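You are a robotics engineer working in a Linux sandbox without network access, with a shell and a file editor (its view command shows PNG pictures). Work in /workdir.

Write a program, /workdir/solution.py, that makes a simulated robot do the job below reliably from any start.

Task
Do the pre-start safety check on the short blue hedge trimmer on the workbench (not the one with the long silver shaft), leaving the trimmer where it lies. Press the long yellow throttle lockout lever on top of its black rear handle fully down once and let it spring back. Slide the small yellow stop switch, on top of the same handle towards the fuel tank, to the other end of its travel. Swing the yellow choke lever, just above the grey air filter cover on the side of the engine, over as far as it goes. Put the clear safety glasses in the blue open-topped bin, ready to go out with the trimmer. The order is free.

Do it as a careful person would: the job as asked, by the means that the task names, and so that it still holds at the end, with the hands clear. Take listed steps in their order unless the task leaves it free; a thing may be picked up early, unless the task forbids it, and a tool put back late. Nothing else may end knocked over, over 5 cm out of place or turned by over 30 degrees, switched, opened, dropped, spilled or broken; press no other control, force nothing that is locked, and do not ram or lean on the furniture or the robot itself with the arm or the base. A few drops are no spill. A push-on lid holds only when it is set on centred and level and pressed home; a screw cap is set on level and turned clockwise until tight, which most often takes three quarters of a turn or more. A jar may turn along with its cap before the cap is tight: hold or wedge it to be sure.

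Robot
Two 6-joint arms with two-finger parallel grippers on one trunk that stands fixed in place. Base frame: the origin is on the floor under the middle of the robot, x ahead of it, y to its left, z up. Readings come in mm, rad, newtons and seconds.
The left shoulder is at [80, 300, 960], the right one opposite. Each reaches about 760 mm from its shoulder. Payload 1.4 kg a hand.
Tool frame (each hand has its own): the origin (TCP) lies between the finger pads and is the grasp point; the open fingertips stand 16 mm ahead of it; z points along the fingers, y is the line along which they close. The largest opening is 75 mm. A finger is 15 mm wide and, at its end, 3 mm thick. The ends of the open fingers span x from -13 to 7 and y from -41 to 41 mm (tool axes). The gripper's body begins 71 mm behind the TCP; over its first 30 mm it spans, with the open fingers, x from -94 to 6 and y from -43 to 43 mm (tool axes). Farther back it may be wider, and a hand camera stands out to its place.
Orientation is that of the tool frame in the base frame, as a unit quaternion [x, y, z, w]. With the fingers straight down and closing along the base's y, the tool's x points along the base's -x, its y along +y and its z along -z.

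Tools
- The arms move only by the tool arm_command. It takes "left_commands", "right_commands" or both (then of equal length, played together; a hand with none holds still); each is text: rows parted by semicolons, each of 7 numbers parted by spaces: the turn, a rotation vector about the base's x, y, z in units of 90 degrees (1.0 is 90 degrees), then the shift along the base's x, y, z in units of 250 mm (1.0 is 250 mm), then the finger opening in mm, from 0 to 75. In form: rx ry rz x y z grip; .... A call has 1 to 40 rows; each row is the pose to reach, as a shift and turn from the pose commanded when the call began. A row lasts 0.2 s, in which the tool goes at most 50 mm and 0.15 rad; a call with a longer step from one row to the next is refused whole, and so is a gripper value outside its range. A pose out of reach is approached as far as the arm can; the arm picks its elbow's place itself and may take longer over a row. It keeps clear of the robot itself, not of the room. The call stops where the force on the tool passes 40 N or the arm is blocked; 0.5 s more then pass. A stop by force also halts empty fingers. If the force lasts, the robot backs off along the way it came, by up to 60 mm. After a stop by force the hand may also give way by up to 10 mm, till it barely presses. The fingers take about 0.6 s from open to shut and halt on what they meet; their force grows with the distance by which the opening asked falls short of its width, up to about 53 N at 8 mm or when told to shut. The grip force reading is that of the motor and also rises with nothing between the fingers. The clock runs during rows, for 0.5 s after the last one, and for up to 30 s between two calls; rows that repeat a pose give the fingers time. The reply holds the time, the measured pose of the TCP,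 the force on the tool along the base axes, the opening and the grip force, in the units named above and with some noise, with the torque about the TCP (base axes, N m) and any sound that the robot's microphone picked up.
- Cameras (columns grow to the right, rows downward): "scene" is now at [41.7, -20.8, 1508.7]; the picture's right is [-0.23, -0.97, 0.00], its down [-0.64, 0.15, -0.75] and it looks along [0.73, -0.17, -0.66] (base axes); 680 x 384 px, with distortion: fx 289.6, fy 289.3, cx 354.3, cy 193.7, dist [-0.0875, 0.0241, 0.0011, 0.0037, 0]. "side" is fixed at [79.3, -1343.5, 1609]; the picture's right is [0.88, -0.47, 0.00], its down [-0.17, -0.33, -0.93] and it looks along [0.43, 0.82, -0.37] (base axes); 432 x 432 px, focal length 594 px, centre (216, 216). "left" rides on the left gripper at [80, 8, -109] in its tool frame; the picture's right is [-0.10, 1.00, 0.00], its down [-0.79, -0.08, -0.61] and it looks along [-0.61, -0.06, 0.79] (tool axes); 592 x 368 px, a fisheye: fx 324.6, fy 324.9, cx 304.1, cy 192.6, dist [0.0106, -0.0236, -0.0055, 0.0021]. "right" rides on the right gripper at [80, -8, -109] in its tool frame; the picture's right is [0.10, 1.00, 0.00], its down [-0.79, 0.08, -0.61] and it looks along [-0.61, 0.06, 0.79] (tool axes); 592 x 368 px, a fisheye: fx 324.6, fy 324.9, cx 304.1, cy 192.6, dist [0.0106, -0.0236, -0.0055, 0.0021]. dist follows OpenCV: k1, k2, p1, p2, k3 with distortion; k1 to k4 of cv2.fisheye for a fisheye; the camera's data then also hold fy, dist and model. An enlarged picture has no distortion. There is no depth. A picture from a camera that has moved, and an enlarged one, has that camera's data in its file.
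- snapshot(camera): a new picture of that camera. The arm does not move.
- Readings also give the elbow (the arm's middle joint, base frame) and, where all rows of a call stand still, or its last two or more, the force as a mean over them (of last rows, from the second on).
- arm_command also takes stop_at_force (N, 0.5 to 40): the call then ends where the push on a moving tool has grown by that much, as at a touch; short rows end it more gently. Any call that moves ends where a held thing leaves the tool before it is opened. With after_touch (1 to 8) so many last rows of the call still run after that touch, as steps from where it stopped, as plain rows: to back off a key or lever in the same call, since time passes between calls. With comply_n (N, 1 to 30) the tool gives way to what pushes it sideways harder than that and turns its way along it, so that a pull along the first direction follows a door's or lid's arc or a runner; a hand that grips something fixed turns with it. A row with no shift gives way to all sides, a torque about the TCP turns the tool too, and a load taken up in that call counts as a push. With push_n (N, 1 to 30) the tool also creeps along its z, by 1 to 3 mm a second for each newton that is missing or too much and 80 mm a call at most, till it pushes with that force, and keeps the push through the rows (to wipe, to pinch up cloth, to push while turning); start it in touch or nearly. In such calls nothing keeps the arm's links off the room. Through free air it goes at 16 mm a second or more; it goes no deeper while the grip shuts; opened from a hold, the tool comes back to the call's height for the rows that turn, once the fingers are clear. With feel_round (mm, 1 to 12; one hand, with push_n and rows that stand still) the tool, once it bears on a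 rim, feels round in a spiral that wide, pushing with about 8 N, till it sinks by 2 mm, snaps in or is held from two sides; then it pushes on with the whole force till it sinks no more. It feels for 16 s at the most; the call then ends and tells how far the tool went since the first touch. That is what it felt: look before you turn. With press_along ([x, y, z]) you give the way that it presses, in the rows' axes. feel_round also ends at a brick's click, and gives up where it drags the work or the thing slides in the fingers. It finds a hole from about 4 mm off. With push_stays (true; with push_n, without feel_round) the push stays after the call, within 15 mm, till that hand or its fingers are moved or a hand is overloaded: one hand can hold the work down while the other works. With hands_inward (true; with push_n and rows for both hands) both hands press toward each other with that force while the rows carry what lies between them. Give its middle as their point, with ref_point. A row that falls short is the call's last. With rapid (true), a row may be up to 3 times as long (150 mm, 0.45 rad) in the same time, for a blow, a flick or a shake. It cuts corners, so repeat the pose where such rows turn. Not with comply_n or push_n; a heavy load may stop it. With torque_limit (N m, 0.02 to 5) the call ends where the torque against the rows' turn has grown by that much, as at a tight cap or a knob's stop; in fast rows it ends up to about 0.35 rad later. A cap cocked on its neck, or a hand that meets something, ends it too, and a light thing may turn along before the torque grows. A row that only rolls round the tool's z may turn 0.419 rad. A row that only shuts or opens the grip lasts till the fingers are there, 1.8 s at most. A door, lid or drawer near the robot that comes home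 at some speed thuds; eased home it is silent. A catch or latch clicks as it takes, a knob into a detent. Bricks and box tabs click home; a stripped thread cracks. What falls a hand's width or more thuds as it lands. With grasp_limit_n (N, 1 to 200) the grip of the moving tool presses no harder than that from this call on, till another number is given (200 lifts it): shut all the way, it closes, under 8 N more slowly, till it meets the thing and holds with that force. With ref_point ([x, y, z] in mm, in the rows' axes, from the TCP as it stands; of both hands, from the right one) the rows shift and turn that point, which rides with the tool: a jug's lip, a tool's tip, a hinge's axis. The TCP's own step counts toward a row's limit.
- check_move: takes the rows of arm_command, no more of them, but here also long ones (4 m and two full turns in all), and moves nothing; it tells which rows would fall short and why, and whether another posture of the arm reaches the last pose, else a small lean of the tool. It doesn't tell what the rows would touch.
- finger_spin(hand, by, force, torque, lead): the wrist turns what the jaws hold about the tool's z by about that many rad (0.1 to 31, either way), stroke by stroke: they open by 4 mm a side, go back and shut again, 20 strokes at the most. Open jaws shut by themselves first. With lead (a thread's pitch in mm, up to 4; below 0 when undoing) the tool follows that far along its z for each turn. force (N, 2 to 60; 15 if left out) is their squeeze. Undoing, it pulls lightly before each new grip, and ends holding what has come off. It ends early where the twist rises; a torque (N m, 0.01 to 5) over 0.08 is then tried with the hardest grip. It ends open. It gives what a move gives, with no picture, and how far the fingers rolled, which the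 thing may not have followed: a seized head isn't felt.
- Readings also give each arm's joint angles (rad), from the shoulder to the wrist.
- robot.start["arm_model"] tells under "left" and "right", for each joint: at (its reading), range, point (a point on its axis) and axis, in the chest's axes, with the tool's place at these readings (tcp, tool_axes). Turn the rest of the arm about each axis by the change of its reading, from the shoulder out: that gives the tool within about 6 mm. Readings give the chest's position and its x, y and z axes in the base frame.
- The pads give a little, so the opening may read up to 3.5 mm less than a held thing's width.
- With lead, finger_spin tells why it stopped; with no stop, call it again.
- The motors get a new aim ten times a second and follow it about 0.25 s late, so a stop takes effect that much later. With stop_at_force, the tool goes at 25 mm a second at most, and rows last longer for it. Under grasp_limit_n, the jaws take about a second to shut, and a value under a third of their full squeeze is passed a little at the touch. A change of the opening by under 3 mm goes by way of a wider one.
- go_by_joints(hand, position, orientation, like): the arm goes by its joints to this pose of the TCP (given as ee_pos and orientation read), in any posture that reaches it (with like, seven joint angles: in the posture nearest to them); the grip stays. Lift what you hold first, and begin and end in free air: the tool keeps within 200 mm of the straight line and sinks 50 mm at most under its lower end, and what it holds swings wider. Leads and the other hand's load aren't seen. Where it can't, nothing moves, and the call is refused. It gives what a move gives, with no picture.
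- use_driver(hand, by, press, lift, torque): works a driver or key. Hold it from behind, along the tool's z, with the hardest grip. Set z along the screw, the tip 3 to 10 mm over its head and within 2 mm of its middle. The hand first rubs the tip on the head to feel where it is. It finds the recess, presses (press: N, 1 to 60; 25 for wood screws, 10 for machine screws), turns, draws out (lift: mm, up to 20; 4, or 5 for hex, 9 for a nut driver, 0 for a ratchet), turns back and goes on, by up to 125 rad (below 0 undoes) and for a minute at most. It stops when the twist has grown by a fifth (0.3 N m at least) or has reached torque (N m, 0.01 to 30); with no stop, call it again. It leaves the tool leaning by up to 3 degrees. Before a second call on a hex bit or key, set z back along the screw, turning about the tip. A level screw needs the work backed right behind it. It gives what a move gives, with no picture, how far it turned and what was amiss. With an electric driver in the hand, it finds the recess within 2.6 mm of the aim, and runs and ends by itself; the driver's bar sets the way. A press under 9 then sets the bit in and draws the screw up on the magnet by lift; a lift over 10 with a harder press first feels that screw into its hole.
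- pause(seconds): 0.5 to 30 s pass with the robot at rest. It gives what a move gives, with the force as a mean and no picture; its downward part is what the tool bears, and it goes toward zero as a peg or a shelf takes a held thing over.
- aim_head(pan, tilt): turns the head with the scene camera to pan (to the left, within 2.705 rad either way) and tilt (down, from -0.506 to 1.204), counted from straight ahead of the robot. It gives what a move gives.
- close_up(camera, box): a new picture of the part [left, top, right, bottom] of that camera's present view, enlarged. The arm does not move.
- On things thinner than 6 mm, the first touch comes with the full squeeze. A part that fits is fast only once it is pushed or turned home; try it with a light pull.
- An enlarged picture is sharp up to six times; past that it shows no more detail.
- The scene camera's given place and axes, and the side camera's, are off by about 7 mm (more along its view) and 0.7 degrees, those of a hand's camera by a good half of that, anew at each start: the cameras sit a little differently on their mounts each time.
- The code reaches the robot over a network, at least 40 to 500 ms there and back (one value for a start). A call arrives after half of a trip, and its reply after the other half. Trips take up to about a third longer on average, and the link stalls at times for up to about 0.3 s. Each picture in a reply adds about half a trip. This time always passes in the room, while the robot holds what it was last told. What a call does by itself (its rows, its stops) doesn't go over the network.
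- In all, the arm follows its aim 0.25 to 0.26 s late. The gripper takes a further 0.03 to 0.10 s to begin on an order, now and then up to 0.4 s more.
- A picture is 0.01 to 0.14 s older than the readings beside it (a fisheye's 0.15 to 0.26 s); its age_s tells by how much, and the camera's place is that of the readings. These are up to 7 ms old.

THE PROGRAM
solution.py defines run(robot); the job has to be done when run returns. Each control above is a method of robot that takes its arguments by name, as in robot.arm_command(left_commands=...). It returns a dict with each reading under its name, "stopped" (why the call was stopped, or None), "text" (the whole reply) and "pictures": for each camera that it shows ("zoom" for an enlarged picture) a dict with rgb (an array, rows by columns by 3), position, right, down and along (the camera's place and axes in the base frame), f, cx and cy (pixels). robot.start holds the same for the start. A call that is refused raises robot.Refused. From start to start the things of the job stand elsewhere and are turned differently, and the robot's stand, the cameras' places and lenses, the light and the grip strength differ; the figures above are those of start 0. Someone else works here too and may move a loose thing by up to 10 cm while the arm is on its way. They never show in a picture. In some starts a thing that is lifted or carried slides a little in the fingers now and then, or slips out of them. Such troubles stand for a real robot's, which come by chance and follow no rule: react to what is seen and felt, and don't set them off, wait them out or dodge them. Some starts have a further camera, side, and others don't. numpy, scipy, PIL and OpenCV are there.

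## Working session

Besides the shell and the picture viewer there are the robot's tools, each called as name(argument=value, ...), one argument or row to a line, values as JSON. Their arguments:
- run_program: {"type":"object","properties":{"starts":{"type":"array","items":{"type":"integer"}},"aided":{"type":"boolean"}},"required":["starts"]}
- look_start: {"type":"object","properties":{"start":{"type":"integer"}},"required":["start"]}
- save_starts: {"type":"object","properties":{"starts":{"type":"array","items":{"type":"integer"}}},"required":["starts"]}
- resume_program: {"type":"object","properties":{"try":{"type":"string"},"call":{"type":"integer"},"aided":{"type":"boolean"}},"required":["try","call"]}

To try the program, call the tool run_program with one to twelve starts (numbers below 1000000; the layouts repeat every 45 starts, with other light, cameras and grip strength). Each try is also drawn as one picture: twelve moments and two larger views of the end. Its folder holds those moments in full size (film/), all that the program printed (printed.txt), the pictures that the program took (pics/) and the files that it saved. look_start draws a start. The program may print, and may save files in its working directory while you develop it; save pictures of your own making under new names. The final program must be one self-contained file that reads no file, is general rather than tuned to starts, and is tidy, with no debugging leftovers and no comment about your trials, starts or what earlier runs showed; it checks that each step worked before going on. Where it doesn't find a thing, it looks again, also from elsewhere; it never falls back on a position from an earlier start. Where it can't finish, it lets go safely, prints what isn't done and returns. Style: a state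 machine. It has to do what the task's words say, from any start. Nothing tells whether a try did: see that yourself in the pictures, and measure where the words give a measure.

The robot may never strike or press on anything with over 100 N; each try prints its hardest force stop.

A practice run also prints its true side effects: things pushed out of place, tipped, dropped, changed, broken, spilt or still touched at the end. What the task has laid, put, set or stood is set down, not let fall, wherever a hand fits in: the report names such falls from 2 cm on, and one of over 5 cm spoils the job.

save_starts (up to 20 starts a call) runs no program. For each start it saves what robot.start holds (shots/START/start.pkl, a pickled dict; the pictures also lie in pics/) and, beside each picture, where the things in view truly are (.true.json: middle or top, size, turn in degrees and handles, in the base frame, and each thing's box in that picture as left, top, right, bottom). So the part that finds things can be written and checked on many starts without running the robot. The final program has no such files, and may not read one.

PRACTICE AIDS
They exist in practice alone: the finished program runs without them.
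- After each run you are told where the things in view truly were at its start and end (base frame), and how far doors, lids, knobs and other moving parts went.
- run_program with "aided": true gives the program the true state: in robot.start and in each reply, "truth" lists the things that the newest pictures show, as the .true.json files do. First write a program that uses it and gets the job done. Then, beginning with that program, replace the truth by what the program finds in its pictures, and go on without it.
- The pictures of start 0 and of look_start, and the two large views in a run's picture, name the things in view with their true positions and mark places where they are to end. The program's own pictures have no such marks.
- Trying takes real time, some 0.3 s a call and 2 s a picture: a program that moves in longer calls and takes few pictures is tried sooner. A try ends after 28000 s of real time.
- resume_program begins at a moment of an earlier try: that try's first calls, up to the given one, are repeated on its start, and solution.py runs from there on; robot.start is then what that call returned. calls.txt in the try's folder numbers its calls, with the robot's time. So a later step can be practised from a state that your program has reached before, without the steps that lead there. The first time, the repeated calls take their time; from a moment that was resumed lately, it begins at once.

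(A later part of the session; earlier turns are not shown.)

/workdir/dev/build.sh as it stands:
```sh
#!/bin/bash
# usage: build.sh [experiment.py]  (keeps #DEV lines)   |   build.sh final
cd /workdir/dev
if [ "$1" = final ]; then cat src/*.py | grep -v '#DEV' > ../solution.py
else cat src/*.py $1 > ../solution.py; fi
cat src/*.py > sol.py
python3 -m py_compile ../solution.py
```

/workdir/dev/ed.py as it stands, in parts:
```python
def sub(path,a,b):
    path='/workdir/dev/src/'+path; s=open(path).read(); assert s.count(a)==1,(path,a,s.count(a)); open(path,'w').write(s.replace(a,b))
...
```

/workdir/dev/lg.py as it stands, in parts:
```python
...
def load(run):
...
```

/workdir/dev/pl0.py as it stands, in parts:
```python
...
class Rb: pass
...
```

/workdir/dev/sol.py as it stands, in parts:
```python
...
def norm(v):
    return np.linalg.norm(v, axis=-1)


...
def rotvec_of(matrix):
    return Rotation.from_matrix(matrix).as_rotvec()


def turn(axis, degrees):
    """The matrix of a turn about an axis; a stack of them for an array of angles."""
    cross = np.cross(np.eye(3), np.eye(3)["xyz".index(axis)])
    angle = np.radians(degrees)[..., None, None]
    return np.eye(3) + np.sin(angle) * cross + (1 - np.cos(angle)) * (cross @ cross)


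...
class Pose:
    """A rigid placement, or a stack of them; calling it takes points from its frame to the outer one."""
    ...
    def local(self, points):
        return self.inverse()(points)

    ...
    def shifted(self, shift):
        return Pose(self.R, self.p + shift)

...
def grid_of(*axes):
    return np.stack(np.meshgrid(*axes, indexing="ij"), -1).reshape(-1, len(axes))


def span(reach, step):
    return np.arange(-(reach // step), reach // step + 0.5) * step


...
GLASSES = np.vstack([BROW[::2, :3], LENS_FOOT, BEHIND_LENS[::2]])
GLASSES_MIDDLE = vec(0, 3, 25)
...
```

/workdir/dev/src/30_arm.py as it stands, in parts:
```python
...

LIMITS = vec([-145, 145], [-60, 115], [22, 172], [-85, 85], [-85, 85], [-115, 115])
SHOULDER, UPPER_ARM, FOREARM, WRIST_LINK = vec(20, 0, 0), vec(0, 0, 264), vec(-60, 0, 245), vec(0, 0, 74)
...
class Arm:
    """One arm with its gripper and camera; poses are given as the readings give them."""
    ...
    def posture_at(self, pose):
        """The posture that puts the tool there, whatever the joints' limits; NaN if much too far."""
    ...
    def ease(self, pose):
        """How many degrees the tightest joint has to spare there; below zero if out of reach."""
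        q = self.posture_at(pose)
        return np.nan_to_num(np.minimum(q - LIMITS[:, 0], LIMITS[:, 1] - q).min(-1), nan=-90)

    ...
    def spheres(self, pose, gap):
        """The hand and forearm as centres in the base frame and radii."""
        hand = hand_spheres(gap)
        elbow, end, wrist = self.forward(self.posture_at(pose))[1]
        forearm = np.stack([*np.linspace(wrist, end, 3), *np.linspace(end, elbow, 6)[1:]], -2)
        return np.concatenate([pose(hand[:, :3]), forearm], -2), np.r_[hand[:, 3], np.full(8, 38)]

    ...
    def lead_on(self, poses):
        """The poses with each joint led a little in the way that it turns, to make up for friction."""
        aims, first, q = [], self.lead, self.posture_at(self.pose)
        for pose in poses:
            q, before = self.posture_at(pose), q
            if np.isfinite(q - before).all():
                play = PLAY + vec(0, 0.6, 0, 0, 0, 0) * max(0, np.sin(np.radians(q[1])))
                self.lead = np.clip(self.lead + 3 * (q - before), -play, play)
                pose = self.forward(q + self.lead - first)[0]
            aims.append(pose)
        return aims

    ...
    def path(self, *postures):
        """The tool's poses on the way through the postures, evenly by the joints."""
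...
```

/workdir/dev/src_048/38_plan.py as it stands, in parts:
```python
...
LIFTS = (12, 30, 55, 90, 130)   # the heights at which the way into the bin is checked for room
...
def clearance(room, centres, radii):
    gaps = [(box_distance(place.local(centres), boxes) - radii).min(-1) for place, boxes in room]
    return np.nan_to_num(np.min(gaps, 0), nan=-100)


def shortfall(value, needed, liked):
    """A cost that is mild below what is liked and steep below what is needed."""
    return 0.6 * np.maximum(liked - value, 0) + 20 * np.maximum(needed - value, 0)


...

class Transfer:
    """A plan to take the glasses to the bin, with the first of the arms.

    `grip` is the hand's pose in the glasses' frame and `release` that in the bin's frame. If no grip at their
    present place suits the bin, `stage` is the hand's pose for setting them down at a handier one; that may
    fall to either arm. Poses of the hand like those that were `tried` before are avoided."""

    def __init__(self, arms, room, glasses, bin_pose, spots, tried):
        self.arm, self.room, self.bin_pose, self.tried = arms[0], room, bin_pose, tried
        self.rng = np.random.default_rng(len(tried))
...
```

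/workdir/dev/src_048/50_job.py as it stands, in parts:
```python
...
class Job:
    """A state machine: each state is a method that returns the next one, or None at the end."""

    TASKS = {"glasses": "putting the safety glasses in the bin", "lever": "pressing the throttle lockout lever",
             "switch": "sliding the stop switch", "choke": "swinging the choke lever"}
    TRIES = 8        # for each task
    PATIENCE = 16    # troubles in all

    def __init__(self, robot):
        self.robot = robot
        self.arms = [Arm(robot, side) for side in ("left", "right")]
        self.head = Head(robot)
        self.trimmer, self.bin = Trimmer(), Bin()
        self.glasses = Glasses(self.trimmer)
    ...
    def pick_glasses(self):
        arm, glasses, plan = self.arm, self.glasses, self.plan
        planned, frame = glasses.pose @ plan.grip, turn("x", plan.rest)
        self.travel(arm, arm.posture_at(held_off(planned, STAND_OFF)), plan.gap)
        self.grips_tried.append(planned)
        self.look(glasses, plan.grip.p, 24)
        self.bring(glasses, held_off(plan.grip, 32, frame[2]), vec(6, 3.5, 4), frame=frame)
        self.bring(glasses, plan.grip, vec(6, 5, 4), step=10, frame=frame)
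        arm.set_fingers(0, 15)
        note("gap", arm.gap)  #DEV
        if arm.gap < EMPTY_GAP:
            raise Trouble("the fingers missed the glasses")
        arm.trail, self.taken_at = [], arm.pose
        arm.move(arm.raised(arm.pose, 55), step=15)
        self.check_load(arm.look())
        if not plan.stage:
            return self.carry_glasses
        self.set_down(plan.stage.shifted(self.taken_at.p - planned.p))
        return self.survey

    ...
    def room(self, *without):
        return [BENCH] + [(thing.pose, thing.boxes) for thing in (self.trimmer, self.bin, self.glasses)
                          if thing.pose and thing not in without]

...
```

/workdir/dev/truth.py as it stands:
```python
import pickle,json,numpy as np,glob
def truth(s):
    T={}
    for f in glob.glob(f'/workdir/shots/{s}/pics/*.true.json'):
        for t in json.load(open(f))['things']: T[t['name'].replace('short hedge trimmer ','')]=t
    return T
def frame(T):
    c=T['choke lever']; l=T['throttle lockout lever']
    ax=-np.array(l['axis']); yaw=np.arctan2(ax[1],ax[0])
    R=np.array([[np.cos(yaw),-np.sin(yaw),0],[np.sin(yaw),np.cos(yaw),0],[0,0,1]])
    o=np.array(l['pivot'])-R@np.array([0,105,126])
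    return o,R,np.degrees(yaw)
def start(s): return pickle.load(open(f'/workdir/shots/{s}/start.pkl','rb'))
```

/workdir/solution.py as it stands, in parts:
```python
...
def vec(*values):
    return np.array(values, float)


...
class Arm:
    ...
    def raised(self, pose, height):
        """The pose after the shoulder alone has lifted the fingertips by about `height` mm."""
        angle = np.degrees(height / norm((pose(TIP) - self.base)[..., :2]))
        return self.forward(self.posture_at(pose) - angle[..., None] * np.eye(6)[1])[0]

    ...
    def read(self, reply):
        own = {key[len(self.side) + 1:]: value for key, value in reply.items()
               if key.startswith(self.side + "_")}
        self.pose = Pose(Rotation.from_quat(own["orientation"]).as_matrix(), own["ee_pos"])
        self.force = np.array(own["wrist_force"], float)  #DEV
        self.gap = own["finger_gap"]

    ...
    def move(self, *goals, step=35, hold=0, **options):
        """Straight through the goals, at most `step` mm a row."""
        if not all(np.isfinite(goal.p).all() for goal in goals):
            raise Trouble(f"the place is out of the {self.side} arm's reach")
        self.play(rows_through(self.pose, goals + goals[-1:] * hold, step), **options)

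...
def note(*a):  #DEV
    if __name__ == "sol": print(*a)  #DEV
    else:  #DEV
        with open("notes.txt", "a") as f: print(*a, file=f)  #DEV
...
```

```bash
cd /workdir/dev; cat lg.py; cat > off.py <<'E'
from lg import *
import glob,os,sys
from pl0 import tr,Rb
r=Rb(); r.start=tr.start(24); A=Arm(r,'right')
np.set_printoptions(linewidth=200,suppress=True,precision=0)
import pickle
out=[]
for d in sorted(glob.glob('/workdir/runs/0[45]*_start*')):
    f=d+'/log0.pkl'
    if not os.path.exists(f): continue
    L=[]
    with open(f,'rb') as h:
        try:
            while 1: L.append(pickle.load(h))
        except Exception: pass
    for i,e in enumerate(L):
        if e['name']=='glasses' and e.get('reach')==24 and e['found'] and e['tool']:
            T=Pose(*e['tool']); P0=Pose(*e['prior']); P=Pose(*e['pose'])
            # last hand fit before gripping
            k=i
            while k+1<len(L) and L[k+1]['name']=='glasses' and 'reach' in L[k+1] and L[k+1]['found']: k+=1
            T2=Pose(*L[k]['tool']); P2=Pose(*L[k]['pose'])
            q=A.posture_at(T2); F=turn('z',q[0])
            out.append((d[-12:],q,(P2(GLASSES_MIDDLE)-P0(GLASSES_MIDDLE))@F,np.degrees(rotvec_of(P2.R@P0.R.T))@F,k-i))
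pickle.dump(out,open('off.pkl','wb'))
X=np.array([np.r_[o[2],o[3]] for o in out]); print(len(X),X.mean(0).round(1).tolist(),X.std(0).round(1).tolist())
for o in out[::4]: print(*o)
E
python3 off.py
```

```text
from ov import *
import pickle,sys
def load(run):
    L=[]
    import glob
    for path in sorted(glob.glob(f'/workdir/runs/{run}/log*.pkl')):
      with open(path,'rb') as f:
        while True:
            try: L.append(pickle.load(f))
            except EOFError: break
    if isinstance(L[0],list): L=L[0]
    for d in L:
        v=View.__new__(View); v.__dict__.update(d['view']); v.rgb,v.blind=[cv2.imdecode(a,-1) if a.ndim==1 else a for a in (v.rgb,v.blind)]; v.rgb=v.rgb.astype(np.float32); d['v']=v; d['P']=Pose(*d['pose']); d['T']=d['tool'] and Pose(*d['tool'])
        d['tr']={t['name'].replace('short hedge trimmer ',''):t for t in d.get('truth') or [] if isinstance(t,dict)}
    return L
def picture(d,k=1,P=None):
    v=d['v']; P=P or d['P']; n=d.get('name','trimmer')
    if n=='trimmer': im=draw(v,P,None,d['states'],k=k)
    elif n=='bin': im=draw(v,P,bin_cues(v,P,4),k=k,extra=[(P(bin_outline(v,P)[0]),(255,0,0))])
    else: im=draw(v,P,k=k,extra=[(P(f[0]),(255,0,0)) for f in glasses_features(v,P)])
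    b=cv2.resize(v.blind,None,fx=k,fy=k); im[cv2.morphologyEx(b,cv2.MORPH_GRADIENT,np.ones((2,2)))>0]=(0,255,255)
    return im[::-1,::-1].copy() if v.fisheye else im
if __name__=='__main__':
    L=load(sys.argv[1]); ims=[]
    for i in map(int,sys.argv[2:]):
        im=picture(L[i]); cv2.putText(im,str(i),(5,20),0,.7,(255,255,0),2); ims.append(im)
    sheet(ims,3)
85 [3.6, -3.4, 1.4, -0.7, -0.3, -0.3] [10.7, 9.3, 8.1, 2.1, 2.9, 2.6]
/040_start34 [  4.  19.  91.  53. -35. -76.] [-16.   6.   4.] [ 1.  1. -2.] 2
/040_start50 [  4.   9. 101.  53.   7.  48.] [-8. -3. -3.] [-1.  1. -4.] 2
041_start228 [27. 13. 96. 43. 14. 29.] [-7.  6.  4.] [ 1. -1. -1.] 3
041_start233 [ 21.  -2. 121.  20.  -7. -30.] [ 4.  5. -7.] [-4.  1.  1.] 2
042_start227 [ 13.  35.  68.  49. -18. -48.] [ 6. -3.  3.] [-0. -2. -4.] 2
042_start238 [ 19.  42.  58.  66.   4. -81.] [ 11.  -3. -14.] [-2.  7.  1.] 3
042_start242 [  4.  15.  96.  50. -34. -37.] [10.  3.  6.] [ 3.  1. -3.] 2
043_start246 [ 10.   8. 103.  56. -11. -76.] [-7. -4. -4.] [ 0. -1. -2.] 2
043_start248 [  -7.   26.   80.   57.  -18. -101.] [-12.   1.  -4.] [ 2.  2. -3.] 2
043_start251 [ 28.  13.  99.  39.  -8. -31.] [ 3. 10.  1.] [1. 1. 1.] 2
043_start253 [ 5. 35. 65. 57.  1. 76.] [ 7.  1. 11.] [-1. -3. -3.] 2
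043_start265 [16. 24. 89. 23. -6. 20.] [-0. -4.  1.] [ 6.  0. -3.] 7
047_start241 [  2.   2.  94.  75. -11.  92.] [-3. -6. -6.] [-2.  0. -3.] 0
048_start285 [-59.  14.  96.  61.  -1. 105.] [-2. -6. -2.] [-1.  2. -0.] 5
048_start298 [ 16.  40.  60.  52. -26. -41.] [11.  5. 11.] [ 1. -5.  0.] 2
048_start301 [-24.  35.  73.  45. -16.  58.] [ 11. -10.  -1.] [-1. -4.  2.] 4
048_start306 [ 38.  nan  nan  nan  51. 116.] [  8. -24. -13.] [ 3. -1. -1.] 3
048_start314 [ 11.  49.  53.  36.  -0. -46.] [  0. -11. -10.] [-3.  4.  2.] 2
049_start306 [ 30.  45.  53.  44. -12. -56.] [14. -5. 14.] [-1. -5. -0.] 3
054_start301 [-13.  43.  57.  53.  36.  62.] [  8. -16.   4.] [-3. -0.  1.] 2
054_start306 [-2. 41. 56. 62. 22. 95.] [ 16. -15.   5.] [-3. -3. -1.] 2
054_start314 [ 8. 51. 49. 34. -7.  6.] [ 3. -6. -7.] [-1.  2.  1.] 2
```

```bash
cd /workdir/dev; cp ../solution.py sol_dev_keep.py; cat > xr.py <<'E'
def run(robot):
    import PIL.Image
    class R: pass
    s=dict(robot.start); s.setdefault("chest position",vec(0,0,960))
    arm=Arm.__new__(Arm); arm.robot=robot; arm.side="right"; arm.base=np.array(s["chest position"])+vec(60,-300,0); arm.lead=np.zeros(6); arm.read(s); arm.grip=0; arm.aim=arm.pose; arm.trail=[]
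    for i in range(6):
        z=robot.close_up(camera="right",box=[100,0,500,250])
        note(i,arm.gap,arm.posture_at(arm.pose).round(),[(t["centre"],t.get("tilt")) for t in z.get("truth",[]) if "glasses" in t["name"]])
        robot.snapshot(camera="right")
        try: arm.move(arm.raised(arm.pose,33),step=38)
        except Trouble as e: note(e)
E
./build.sh xr.py; sed -n 38,48p /workdir/runs/054_start294/calls.txt; grep -n 'load\|gap' /workdir/runs/054_start294/notes.txt | head -5
```

```text
38 66.2 s snapshot
39 67.5 s arm_command
40 67.7 s snapshot
41 70.6 s arm_command
42 72.6 s arm_command
43 72.7 s snapshot
44 74.8 s arm_command
45 76.6 s arm_command
46 81.7 s arm_command
47 82.9 s aim_head
48 83.0 s snapshot
16: L4 g 0.89 j=21/3 tip=[ 50 -50  83] gap=26
18: L5 g 0.19 LOST j=14/2 tip=[ 37 -30  44] gap=26
32: L10 g 0.92 j=22/3 tip=[ 50 -51  84] gap=26
36: L11 g 0.76 j=4/1 tip=[ 44 -13  48] gap=26
38: L12 g 0.78 j=1/0 tip=[ 43 -15  48] gap=26
```

resume_program(
  try="054_start294",
  call=42,
  aided=true,
)

```text
start 294: the program ran to its end; ended at 81 s after 18 calls; force stops 0; side effects: safety glasses is still touched; safety glasses was dropped, not set down; trimmer lockout was not taken as far as it goes; trimmer choke was not taken as far as it goes; safety glasses was let fall 84 cm into its place; picture: runs/055_start294/film.png
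truly, at the start (base frame, mm): short hedge trimmer throttle lockout lever middle [690.0, 263.0, 1046.0], turned to -0.0 degrees (shut 0.0, open 9.0); short hedge trimmer stop switch middle [690.0, 204.0, 1065.0], slid to -0.0 (shut 0.0, open 11.0); short hedge trimmer choke lever middle [628.0, -8.0, 1065.0], turned to 0.0 degrees (shut 0.0, open 45.0); safety glasses middle [494.0, -108.0, 941.0], turned -97.0 degrees; parts bin middle [714.0, -461.0, 982.0], turned -15.0 degrees; safety glasses right temple middle [517.0, -115.0, 947.0], turned to -0.0 degrees (shut 0.0, open 88.0); safety glasses left temple middle [525.0, -107.0, 947.0], turned to -0.0 degrees (shut 0.0, open 88.0); short hedge trimmer throttle trigger middle [690.0, 225.0, 1012.0], turned to -0.0 degrees (shut 0.0, open 22.0); short hedge trimmer primer bulb middle [632.0, 51.0, 995.0], slid to -0.0 (shut 0.0, open 6.0); short hedge trimmer spark plug boot middle [655.0, -77.0, 1036.0], turned to -0.0 degrees (shut 0.0, open 38.0); short hedge trimmer filter cover knob middle [586.0, -2.0, 1023.0], turned to 0.0 degrees (shut 0.0, open 90.0); short hedge trimmer fuel cap middle [690.0, 123.0, 1062.0], turned -90.0 degrees; short hedge trimmer air filter cover middle [601.0, -2.0, 1024.0], turned to 0.0 degrees (shut 0.0, open 100.0); short hedge trimmer starter handle middle [645.0, 88.0, 1123.0], slid to -0.0 (shut 0.0, open 450.0); short hedge trimmer middle [692.0, 79.0, 1024.0], turned -90.0 degrees
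truly, at the end (base frame, mm): short hedge trimmer throttle lockout lever middle [690.0, 263.0, 1046.0], turned to -0.0 degrees (shut 0.0, open 9.0); short hedge trimmer stop switch middle [690.0, 204.0, 1065.0], slid to -0.0 (shut 0.0, open 11.0); short hedge trimmer choke lever middle [628.0, -8.0, 1065.0], turned to 0.0 degrees (shut 0.0, open 45.0); safety glasses middle [191.0, -72.0, 91.0], turned 167.0 degrees; parts bin middle [714.0, -461.0, 982.0], turned -15.0 degrees; short hedge trimmer filter cover knob middle [586.0, -2.0, 1023.0], turned to 0.0 degrees (shut 0.0, open 90.0); short hedge trimmer air filter cover middle [601.0, -2.0, 1024.0], turned to -0.0 degrees (shut 0.0, open 100.0); short hedge trimmer spark plug boot middle [655.0, -77.0, 1036.0], turned to -0.0 degrees (shut 0.0, open 38.0); short hedge trimmer starter handle middle [645.0, 88.0, 1123.0], slid to -0.0 (shut 0.0, open 450.0); short hedge trimmer primer bulb middle [632.0, 51.0, 995.0], slid to -0.0 (shut 0.0, open 6.0); short hedge trimmer middle [692.0, 79.0, 1024.0], turned -90.0 degrees; short hedge trimmer fuel cap middle [690.0, 123.0, 1062.0], turned -90.0 degrees; short hedge trimmer throttle trigger middle [690.0, 225.0, 1012.0], turned to -0.0 degrees (shut 0.0, open 22.0)
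truly, parts that move: short hedge trimmer throttle lockout lever turns from 0 (shut) to 9 (open) degrees: -0 at the start, -0 to -0 on the way, -0 at the end; short hedge trimmer stop switch slides from 0 (shut) to 11 (open) mm: -0 at the start, -0 to -0 on the way, -0 at the end; short hedge trimmer choke lever turns from 0 (shut) to 45 (open) degrees: 0 at the start, 0 to 0 on the way, 0 at the end; safety glasses right temple turns from 0 (shut) to 88 (open) degrees: -0 at the start, -0 to 0.2 on the way, -0 at the end; safety glasses left temple turns from 0 (shut) to 88 (open) degrees: -0 at the start, -0 to 0.1 on the way, -0 at the end; short hedge trimmer throttle trigger turns from 0 (shut) to 22 (open) degrees: -0 at the start, -0 to -0 on the way, -0 at the end; short hedge trimmer primer bulb slides from 0 (shut) to 6 (open) mm: -0 at the start, -0 to -0 on the way, -0 at the end; short hedge trimmer spark plug boot turns from 0 (shut) to 38 (open) degrees: -0 at the start, -0 to -0 on the way, -0 at the end
```

```bash
cd /workdir/runs/055_start294; cat notes.txt | cut -c1-200; ls pics; cd /workdir/dev; python3 - <<'E'
import cv2,glob,numpy as np
fs=sorted(glob.glob('/workdir/runs/055_start294/pics/*right.png'))
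ims=[cv2.imread(f)[::-1,::-1] for f in fs][-6:]
print(fs)
while len(ims)<6: ims.append(ims[0]*0)
cv2.imwrite('v.png',np.vstack([np.hstack(ims[:3]),np.hstack(ims[3:6])]))
E
```

```text
0 6.0 [ 23.  31.  67.  61.   7. 105.] [([547.0, -55.0, 964.0], 13), ([563.0, -70.0, 974.0], None), ([574.0, -66.0, 976.0], None)]
1 9.2 [ 23.  28.  67.  63.   7. 105.] [([538.0, -58.0, 981.0], 17), ([555.0, -73.0, 992.0], None), ([566.0, -70.0, 991.0], None)]
2 10.0 [ 24.  24.  66.  63.   6. 105.] [([535.0, -70.0, 998.0], 29), ([551.0, -85.0, 1010.0], None), ([562.0, -84.0, 1007.0], None)]
  !! stopped in row 1 (right hand): the held thing left the tool; the commanded pose is now the measured one []
the right arm was stopped: stopped in row 1 (right hand): the held thing left the tool; the commanded pose is now the measured one
3 0.0 [ 23.  19.  65.  60.   6. 105.] [([216.0, -70.0, 133.0], 54)]
4 0.0 [ 23.  16.  65.  60.   6. 105.] [([191.0, -72.0, 91.0], 32)]
5 0.0 [ 23.  13.  64.  60.   6. 105.] [([191.0, -72.0, 91.0], 32)]
054_zoom.json
054_zoom.png
055_right.json
055_right.png
057_zoom.json
057_zoom.png
058_right.json
058_right.png
060_zoom.json
060_zoom.png
061_right.json
061_right.png
063_zoom.json
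063_zoom.png
065_right.json
065_right.png
067_zoom.json
067_zoom.png
068_right.json
068_right.png
070_zoom.json
070_zoom.png
071_right.json
071_right.png
['/workdir/runs/055_start294/pics/055_right.png', '/workdir/runs/055_start294/pics/058_right.png', '/workdir/runs/055_start294/pics/061_right.png', '/workdir/runs/055_start294/pics/065_right.png', '/workdir/runs/055_start294/pics/068_right.png', '/workdir/runs/055_start294/pics/071_right.png']
```

View /workdir/dev/v.png

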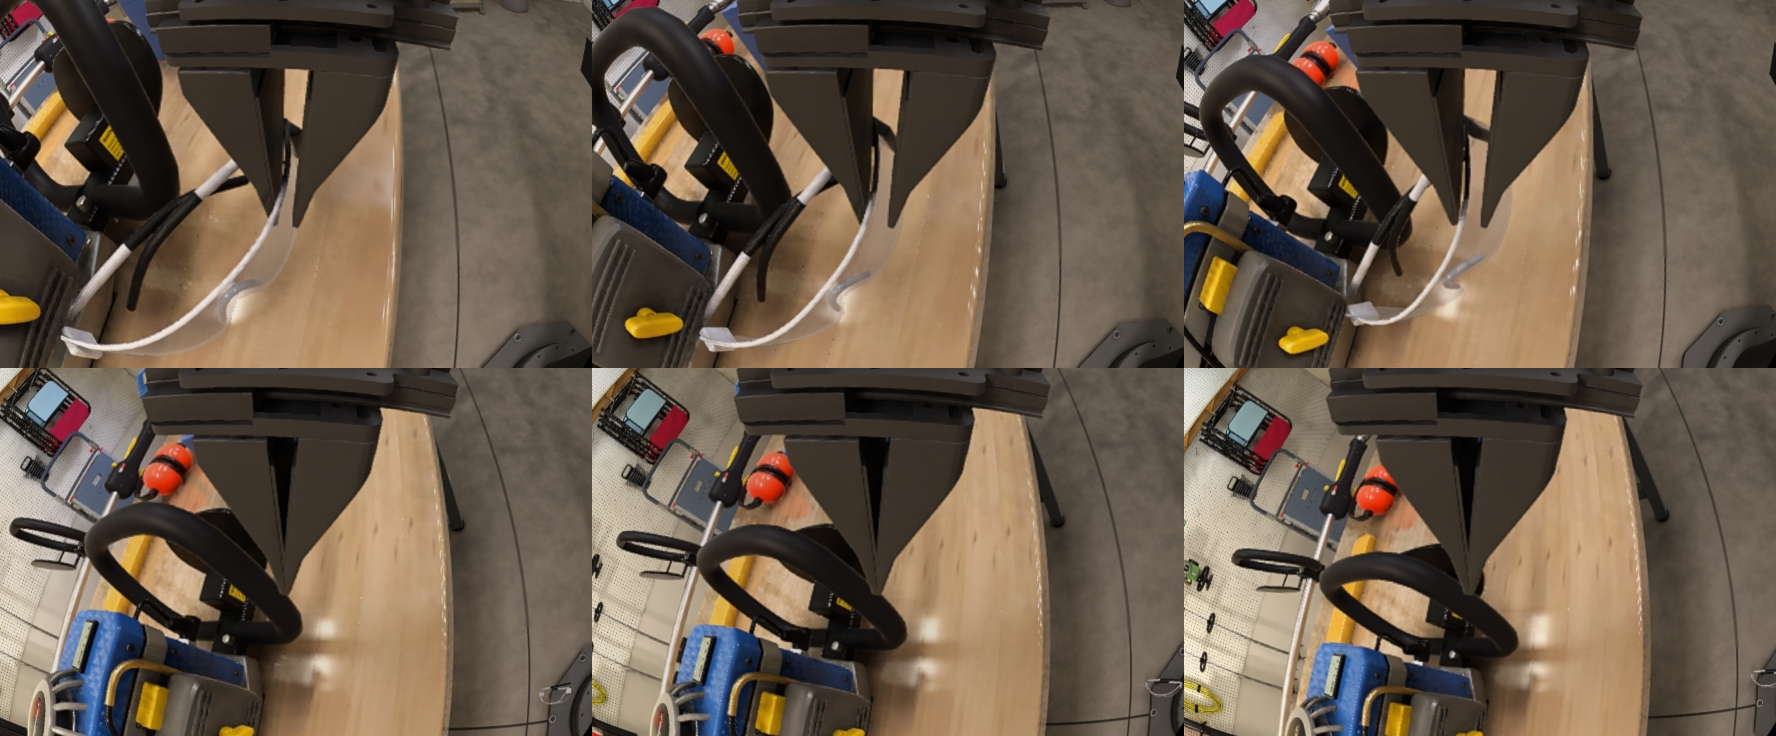

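```bash
cd /workdir/dev; cp -r src src_054; python3 - <<'E'
from ed import *
sub('38_plan.py','''class Transfer:
    """A plan''','''def way_out(arm, room, edge, hand, load):
    """The level shift that draws the gripped glasses out from under or beside things, so that they can be lifted."""
    shifts = grid_of(span(60, 6), span(60, 6), [0])
    hands = hand.shifted(shifts)
    way = [arm.raised(hands, height) for height in LIFTS]
    load_gap = np.min([clearance(room[1:], pose(load(GLASSES)), 0) for pose in way], 0)
    hand_gap = np.min([clearance(room[1:], *arm.spheres(pose, 0)) for pose in way], 0)
    inwards = edge.local(hands(load(GLASSES_MIDDLE)))[:, 0]
    costs = (norm(shifts) + 3 * np.maximum(25 - load_gap, 0) + 2 * np.maximum(30 - inwards, 0)
             + shortfall(hand_gap, 5, 12) + shortfall(arm.ease(hands), 3, 9))
    note("way out", shifts[costs.argmin()], load_gap[len(shifts) // 2].round(), load_gap[costs.argmin()].round(), hand_gap[costs.argmin()].round(), inwards[costs.argmin()].round())  #DEV
    return shifts[costs.argmin()]


class Transfer:
    """A plan''')
sub('50_job.py','''        arm.trail, self.taken_at = [], arm.pose
        arm.move(arm.raised(arm.pose, 55), step=15)
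''','''        arm.trail, offset = [], arm.pose.p - planned.p
        self.taken_at = arm.pose.shifted(way_out(arm, plan.room, self.edge, planned, plan.load))
        arm.move(arm.raised(self.taken_at, 10), arm.raised(self.taken_at, 55), step=12)
''')
sub('50_job.py','plan.stage.shifted(self.taken_at.p - planned.p)','plan.stage.shifted(offset)')
sub('50_job.py','TRIES = 8 ','TRIES = 10')
sub('30_arm.py','[22, 172]','[24, 172]')
sub('30_arm.py','''        """The poses with each joint led a little in the way that it turns, to make up for friction."""
        aims, first, q = [], self.lead, self.posture_at(self.pose)
        for pose in poses:
            q, before = self.posture_at(pose), q
''','''        """The poses with each joint led a little in the way that it turns, to make up for friction, and drawn
        in where the arm would be all but stretched."""
        aims, first, q = [], self.lead, self.posture_at(self.pose)
        for pose in poses:
            q, before = self.posture_at(pose), q
            q = q + max(0, 29 - q[2]) * vec(0, -0.49, 1, -0.51, 0, 0)
''')
E
grep -h TROUBLE /workdir/runs/04[1-9]*/notes.txt /workdir/runs/05*/notes.txt | cut -c1-80 | sort | uniq -c | sort -rn; grep -c "lined up" /workdir/runs/04[1-9]*/notes.txt | grep -v ':0'; ./build.sh; cat >> tv.py <<'E'
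for planned in [L[13]['T'].shifted(G.p-L[13]['P'].p)]:
    print(way_out(arm,j.room(),j.edge,planned,j.plan.load), j.trimmer.pose.R[:,0].round(2))
E
python3 tv.py | tail -2
```

```text
     13 TROUBLE the glasses could not be recognised from the hand
      7 TROUBLE there is no way to take the glasses to the bin
      7 TROUBLE the glasses are not seen in the bin
      5 TROUBLE the hand could not be lined up with the glasses
      1 TROUBLE the right arm was stopped: stopped in row 9 (right hand): the force on t
      1 TROUBLE the right arm was stopped: stopped in row 5 (right hand): the held thing
      1 TROUBLE the right arm was stopped: stopped in row 1 (right hand): the force on t
      1 TROUBLE the left arm was stopped: stopped in row 1 (left hand): the held thing l
      1 TROUBLE the glasses slipped out of the fingers
/workdir/runs/048_start306/notes.txt:3
/workdir/runs/049_start306/notes.txt:1
way out [-54. -24.   0.] -22.0 22.0 84.0 33.0
[-54. -24.   0.] [ 1.    0.01 -0.01]
```

```bash
cd /workdir/dev; diff -r src_054 src; tail -5 ../solution.py | cut -c1-100; ls /workdir/runs | tail -3
```

```text
diff -r src_054/30_arm.py src/30_arm.py
7c7
< LIMITS = vec([-145, 145], [-60, 115], [22, 172], [-85, 85], [-85, 85], [-115, 115])
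---
> LIMITS = vec([-145, 145], [-60, 115], [24, 172], [-85, 85], [-85, 85], [-115, 115])
134c134,135
<         """The poses with each joint led a little in the way that it turns, to make up for friction."""
---
>         """The poses with each joint led a little in the way that it turns, to make up for friction, and drawn
>         in where the arm would be all but stretched."""
137a139
>             q = q + max(0, 29 - q[2]) * vec(0, -0.49, 1, -0.51, 0, 0)
diff -r src_054/38_plan.py src/38_plan.py
75a76,89
> def way_out(arm, room, edge, hand, load):
>     """The level shift that draws the gripped glasses out from under or beside things, so that they can be lifted."""
>     shifts = grid_of(span(60, 6), span(60, 6), [0])
>     hands = hand.shifted(shifts)
>     way = [arm.raised(hands, height) for height in LIFTS]
>     load_gap = np.min([clearance(room[1:], pose(load(GLASSES)), 0) for pose in way], 0)
>     hand_gap = np.min([clearance(room[1:], *arm.spheres(pose, 0)) for pose in way], 0)
>     inwards = edge.local(hands(load(GLASSES_MIDDLE)))[:, 0]
>     costs = (norm(shifts) + 3 * np.maximum(25 - load_gap, 0) + 2 * np.maximum(30 - inwards, 0)
>              + shortfall(hand_gap, 5, 12) + shortfall(arm.ease(hands), 3, 9))
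>     note("way out", shifts[costs.argmin()], load_gap[len(shifts) // 2].round(), load_gap[costs.argmin()].round(), hand_gap[costs.argmin()].round(), inwards[costs.argmin()].round())  #DEV
>     return shifts[costs.argmin()]
> 
> 
diff -r src_054/50_job.py src/50_job.py
10c10
<     TRIES = 8        # for each task
---
>     TRIES = 10       # for each task
92,93c92,94
<         arm.trail, self.taken_at = [], arm.pose
<         arm.move(arm.raised(arm.pose, 55), step=15)
---
>         arm.trail, offset = [], arm.pose.p - planned.p
>         self.taken_at = arm.pose.shifted(way_out(arm, plan.room, self.edge, planned, plan.load))
>         arm.move(arm.raised(self.taken_at, 10), arm.raised(self.taken_at, 55), step=12)
97c98
<         self.set_down(plan.stage.shifted(self.taken_at.p - planned.p))
---
>         self.set_down(plan.stage.shifted(offset))
    LOG.append(dict(name=thing.name, view={k: (cv2.imencode('.png', v.astype(np.uint8))[1] if k in (
    if __name__ != "sol":  #DEV
        with open(f"log{(len(LOG) - 1) // 40}.pkl", "ab") as f: pickle.dump(LOG[-1], f)  #DEV
    LOG[-1] = None  #DEV
def GLASSES_TRUE(): return [(t["centre"], t.get("yaw"), t.get("tilt"), t.get("foot_top_z")) for t in
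054_start306
054_start314
055_start294
```

```bash
cd /workdir/dev; for f in /workdir/runs/04[1-9]*/notes.txt /workdir/runs/05*/notes.txt; do grep -H 'g .*LOST.*j=' $f | sed 's/.*runs.//; s/.notes.txt//' | cut -c1-110; done | grep -v held; grep -B8 'lined up' /workdir/runs/048_start306/notes.txt /workdir/runs/049_start306/notes.txt -h | cut -c1-190 | head -50
```

```text
041_start231: L5 g 0.22 LOST j=14/2 tip=[ 19 -29  46] gap=26
043_start247: L5 g 0.19 LOST j=19/1 tip=[ 24 -20  58] gap=26
043_start252: L5 g 0.45 LOST j=24/1 tip=[ -7 -11  62] gap=26
043_start253: L5 g 0.16 LOST j=9/1 tip=[ 47 -22  43] gap=26
043_start256: L78 g 0.38 rest 90 LOST j=146/85 tip=[-319  137  -40] gap=75
043_start256: L79 g 0.40 rest -90 LOST j=264/95 tip=[-336 -114  124] gap=75
043_start256: L80 g 0.44 rest 180 LOST j=135/12 tip=[-329  -46 -111] gap=75
043_start256: L81 g 0.34 rest 0 LOST j=659/175 tip=[-250 -311  173] gap=75
043_start256: L82 g 0.44 rest 90 LOST j=199/99 tip=[-415  127   53] gap=75
043_start256: L85 g 0.40 rest 180 LOST j=170/34 tip=[-413  125  -95] gap=75
043_start256: L86 g 0.42 rest 0 LOST j=761/180 tip=[286   7 100] gap=75
043_start256: L91 g 0.40 rest 180 LOST j=303/32 tip=[-400   93  -71] gap=75
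043_start256: L206 g 0.34 rest -90 LOST j=697/176 tip=[-297 -122  117] gap=75
043_start256: L207 g 0.37 rest 180 LOST j=266/172 tip=[ 391   86 -127] gap=75
043_start256: L208 g 0.38 rest 0 LOST j=169/32 tip=[403 148 153] gap=75
043_start256: L209 g 0.39 rest 90 LOST j=779/145 tip=[-422  138   55] gap=75
043_start256: L212 g 0.44 rest 180 LOST j=402/179 tip=[414 -36 -97] gap=75
043_start256: L213 g 0.45 rest 0 LOST j=754/156 tip=[-331   17  105] gap=75
043_start256: L214 g 0.38 rest 90 LOST j=304/83 tip=[347  98  97] gap=75
043_start256: L217 g 0.38 rest 180 LOST j=389/177 tip=[342 141 -50] gap=75
043_start256: L274 g 0.32 rest -90 LOST j=194/90 tip=[-389 -126   51] gap=75
043_start256: L275 g 0.40 rest 180 LOST j=754/173 tip=[ 391   94 -109] gap=75
043_start256: L276 g 0.40 rest 0 LOST j=870/180 tip=[423 -25 162] gap=75
043_start256: L277 g 0.39 rest 90 LOST j=208/98 tip=[-421  142   53] gap=75
043_start256: L278 g 0.40 rest -90 LOST j=864/175 tip=[ 338 -103  266] gap=75
043_start256: L279 g 0.38 rest 180 LOST j=281/78 tip=[-408  -56 -120] gap=75
043_start256: L284 g 0.44 rest -90 LOST j=251/87 tip=[-338 -101  108] gap=75
043_start256: L285 g 0.37 rest 180 LOST j=757/150 tip=[338  92 -72] gap=75
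043_start256: L343 g 0.37 rest -90 LOST j=769/176 tip=[-332 -121  126] gap=75
043_start256: L344 g 0.32 rest 180 LOST j=56/22 tip=[409  80 -94] gap=75
043_start256: L345 g 0.33 rest 0 LOST j=446/177 tip=[406 147 147] gap=75
043_start256: L346 g 0.45 rest 90 LOST j=822/144 tip=[-419  147   37] gap=75
043_start256: L347 g 0.44 rest -90 LOST j=152/105 tip=[ 425 -128  -51] gap=75
043_start256: L348 g 0.38 rest 180 LOST j=758/115 tip=[-431  -44  -87] gap=75
043_start256: L351 g 0.40 rest 90 LOST j=222/97 tip=[307 107 -28] gap=75
043_start256: L352 g 0.44 rest -90 LOST j=409/89 tip=[307 -95   8] gap=75
043_start256: L353 g 0.34 rest 180 LOST j=283/97 tip=[144 312 -67] gap=75
043_start256: L410 g 0.31 rest -90 LOST j=736/177 tip=[-299 -129  121] gap=75
043_start256: L413 g 0.44 rest 0 LOST j=448/176 tip=[399 148 163] gap=75
043_start256: L414 g 0.44 rest 90 LOST j=363/100 tip=[ 372  146 -115] gap=75
043_start256: L415 g 0.40 rest -90 LOST j=591/164 tip=[-272 -121  -28] gap=75
043_start256: L416 g 0.38 rest 180 LOST j=750/120 tip=[-423  -58 -137] gap=75
043_start256: L419 g 0.40 rest 90 LOST j=265/98 tip=[365 102  95] gap=75
043_start256: L420 g 0.42 rest -90 LOST j=416/93 tip=[ 295 -108 -199] gap=75
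043_start256: L421 g 0.38 rest 180 LOST j=771/158 tip=[-299   -1  -83] gap=75
043_start256: L477 g 0.44 rest 90 LOST j=740/177 tip=[340 132  67] gap=75
043_start256: L478 g 0.34 rest -90 LOST j=773/170 tip=[ 405 -115  -52] gap=75
043_start256: L479 g 0.39 rest 180 LOST j=49/15 tip=[-320  -45 -126] gap=75
043_start256: L480 g 0.42 rest 0 LOST j=813/177 tip=[405 148 146] gap=75
043_start256: L481 g 0.39 rest 90 LOST j=768/129 tip=[367 151 118] gap=75
043_start256: L484 g 0.38 rest 180 LOST j=129/28 tip=[-418  124  -99] gap=75
043_start256: L485 g 0.40 rest 0 LOST j=350/175 tip=[-367   38  106] gap=75
043_start256: L488 g 0.45 rest -90 LOST j=653/175 tip=[ 275  -99 -202] gap=75
043_start256: L489 g 0.39 rest 180 LOST j=308/4 tip=[-298   36  -98] gap=75
047_start227: L5 g 0.21 LOST j=4/1 tip=[ 16 -12  56] gap=26
047_start241: L5 g 0.14 LOST j=22/2 tip=[-30 -17  46] gap=26
047_start251: L5 g 0.27 LOST j=20/1 tip=[ -1 -14  44] gap=26
048_start306: L5 g 0.20 LOST j=15/1 tip=[-21  -8  51] gap=26
048_start314: L13 g 0.52 LOST j=2/1 tip=[-41  -6  47] gap=26
049_start306: L98 g 0.34 LOST j=26/3 tip=[-30  -9  58] gap=26
054_start294: L5 g 0.19 LOST j=14/2 tip=[ 37 -30  44] gap=26
054_start301: L5 g 0.18 LOST j=17/1 tip=[ 40 -23  33] gap=26
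054_start314: L25 g 0.44 LOST j=5/2 tip=[-48  -4  17] gap=26
direct 364 881
staged 108 x=-12 dip=78 fwd=6 lean=0 q=None -> fall=30 low=-12 tilt=79 roll=3 clear=14 q=[10, 58, 37, 33, 47, 32]
stage left [555. -82. 946.] 96 [-31.  50.  50.  34.  20.  31.]
plan 0 108 33 x=28 dip=45 fwd=-7 lean=10 q=[-25, 46, 56, 34, 25, 37] -> fall=72 low=49 tilt=41 roll=-23 clear=-100 q=[-40, -9223372036854775808, -9223372036854775808, -9223372036854775808, 2
  travel left 17 [218. 328. 442. 667.]
shift left [-6.4 -0.2 11.5]
  travel left 24 [ 75.   7.  31. 289.]
 L10 g 0.79 j=28/4 tip=[65 28 92] gap=26
TROUBLE the hand could not be lined up with the glasses
--
 L21 b 0.97/0.88 [ 758 -375  900] -146
 L22 g 0.79 rest 0 [ 562 -121  914] 100
 L23 g 0.69 up [0.02 0.   1.  ] hid 0.0 [ 562 -121  913] 101
edge -212.0 0.29
direct 38 1045
plan 0 38 14 x=-24 dip=90 fwd=18 lean=20 q=[15, 42, 56, 63, 6, 110] -> fall=20 low=-12 tilt=65 roll=-4 clear=15 q=[5, 62, 31, 27, 31, 12]
  travel right 22 [78. 60. 34. 92.]
 L24 g 0.84 j=25/5 tip=[ 0 19 67] gap=26
TROUBLE the hand could not be lined up with the glasses
--
 L28 g 0.70 up [0.02 0.01 1.  ] hid 0.0 [ 565 -121  914] 102
edge -212.0 0.29
direct 67 1036
staged 45 x=-18 dip=49 fwd=17 lean=0 q=None -> fall=9 low=2 tilt=16 roll=7 clear=11 q=[2, 61, 31, 34, 9, 15]
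stage right [ 568. -211.  947.] -153 [  8.  33.  68.  55. -16. -33.]
plan 0 45 28 x=30 dip=61 fwd=-16 lean=20 q=[27, 48, 46, 65, 28, 88] -> fall=47 low=31 tilt=29 roll=0 clear=8 q=[9, 58, 32, 38, 31, 22]
  travel right 25 [ 76.  46.  31. 104.]
 L29 g 0.73 j=22/1 tip=[44 14 52] gap=26
TROUBLE the hand could not be lined up with the glasses
--
direct 57 890
plan 0 57 24 x=-12 dip=78 fwd=6 lean=20 q=[27, 51, 43, 63, -4, 110] -> fall=28 low=-12 tilt=80 roll=-3 clear=7 q=[11, 61, 32, 33, 50, 26]
  travel right 17 [220. 352. 424. 323.]
shift right [1.1 0.1 1.3]
  travel right 27 [ 73.  24.  30. 187.]
 L4 g 0.98 j=22/3 tip=[-9 18 71] gap=26
   bring 0 [  3. -30. -18.] [ 0.  4. -8.] want [-0.3  6.5 -6.8 -2.9  0.5 -0.5] got [-0.4  6.8 -8.7 -2.7  0.7 -0.8] lead [-0.3  0.  -0.  -0.6  0.5 -0.4] [-10.  -4.  -3.]
   bring 1 [ 0.  4. -8.] [-0. -4. 14.] want [ 0.1 -0.3  1.9 -0.2 -0.2  0.3] got [ 0.2  1.4  0.9  1.3 -0.   0.6] lead [ 0.2 -0.9  0.6  0.  -0.5  0.4] [10.  4.  3.]
TROUBLE the hand could not be lined up with the glasses
```

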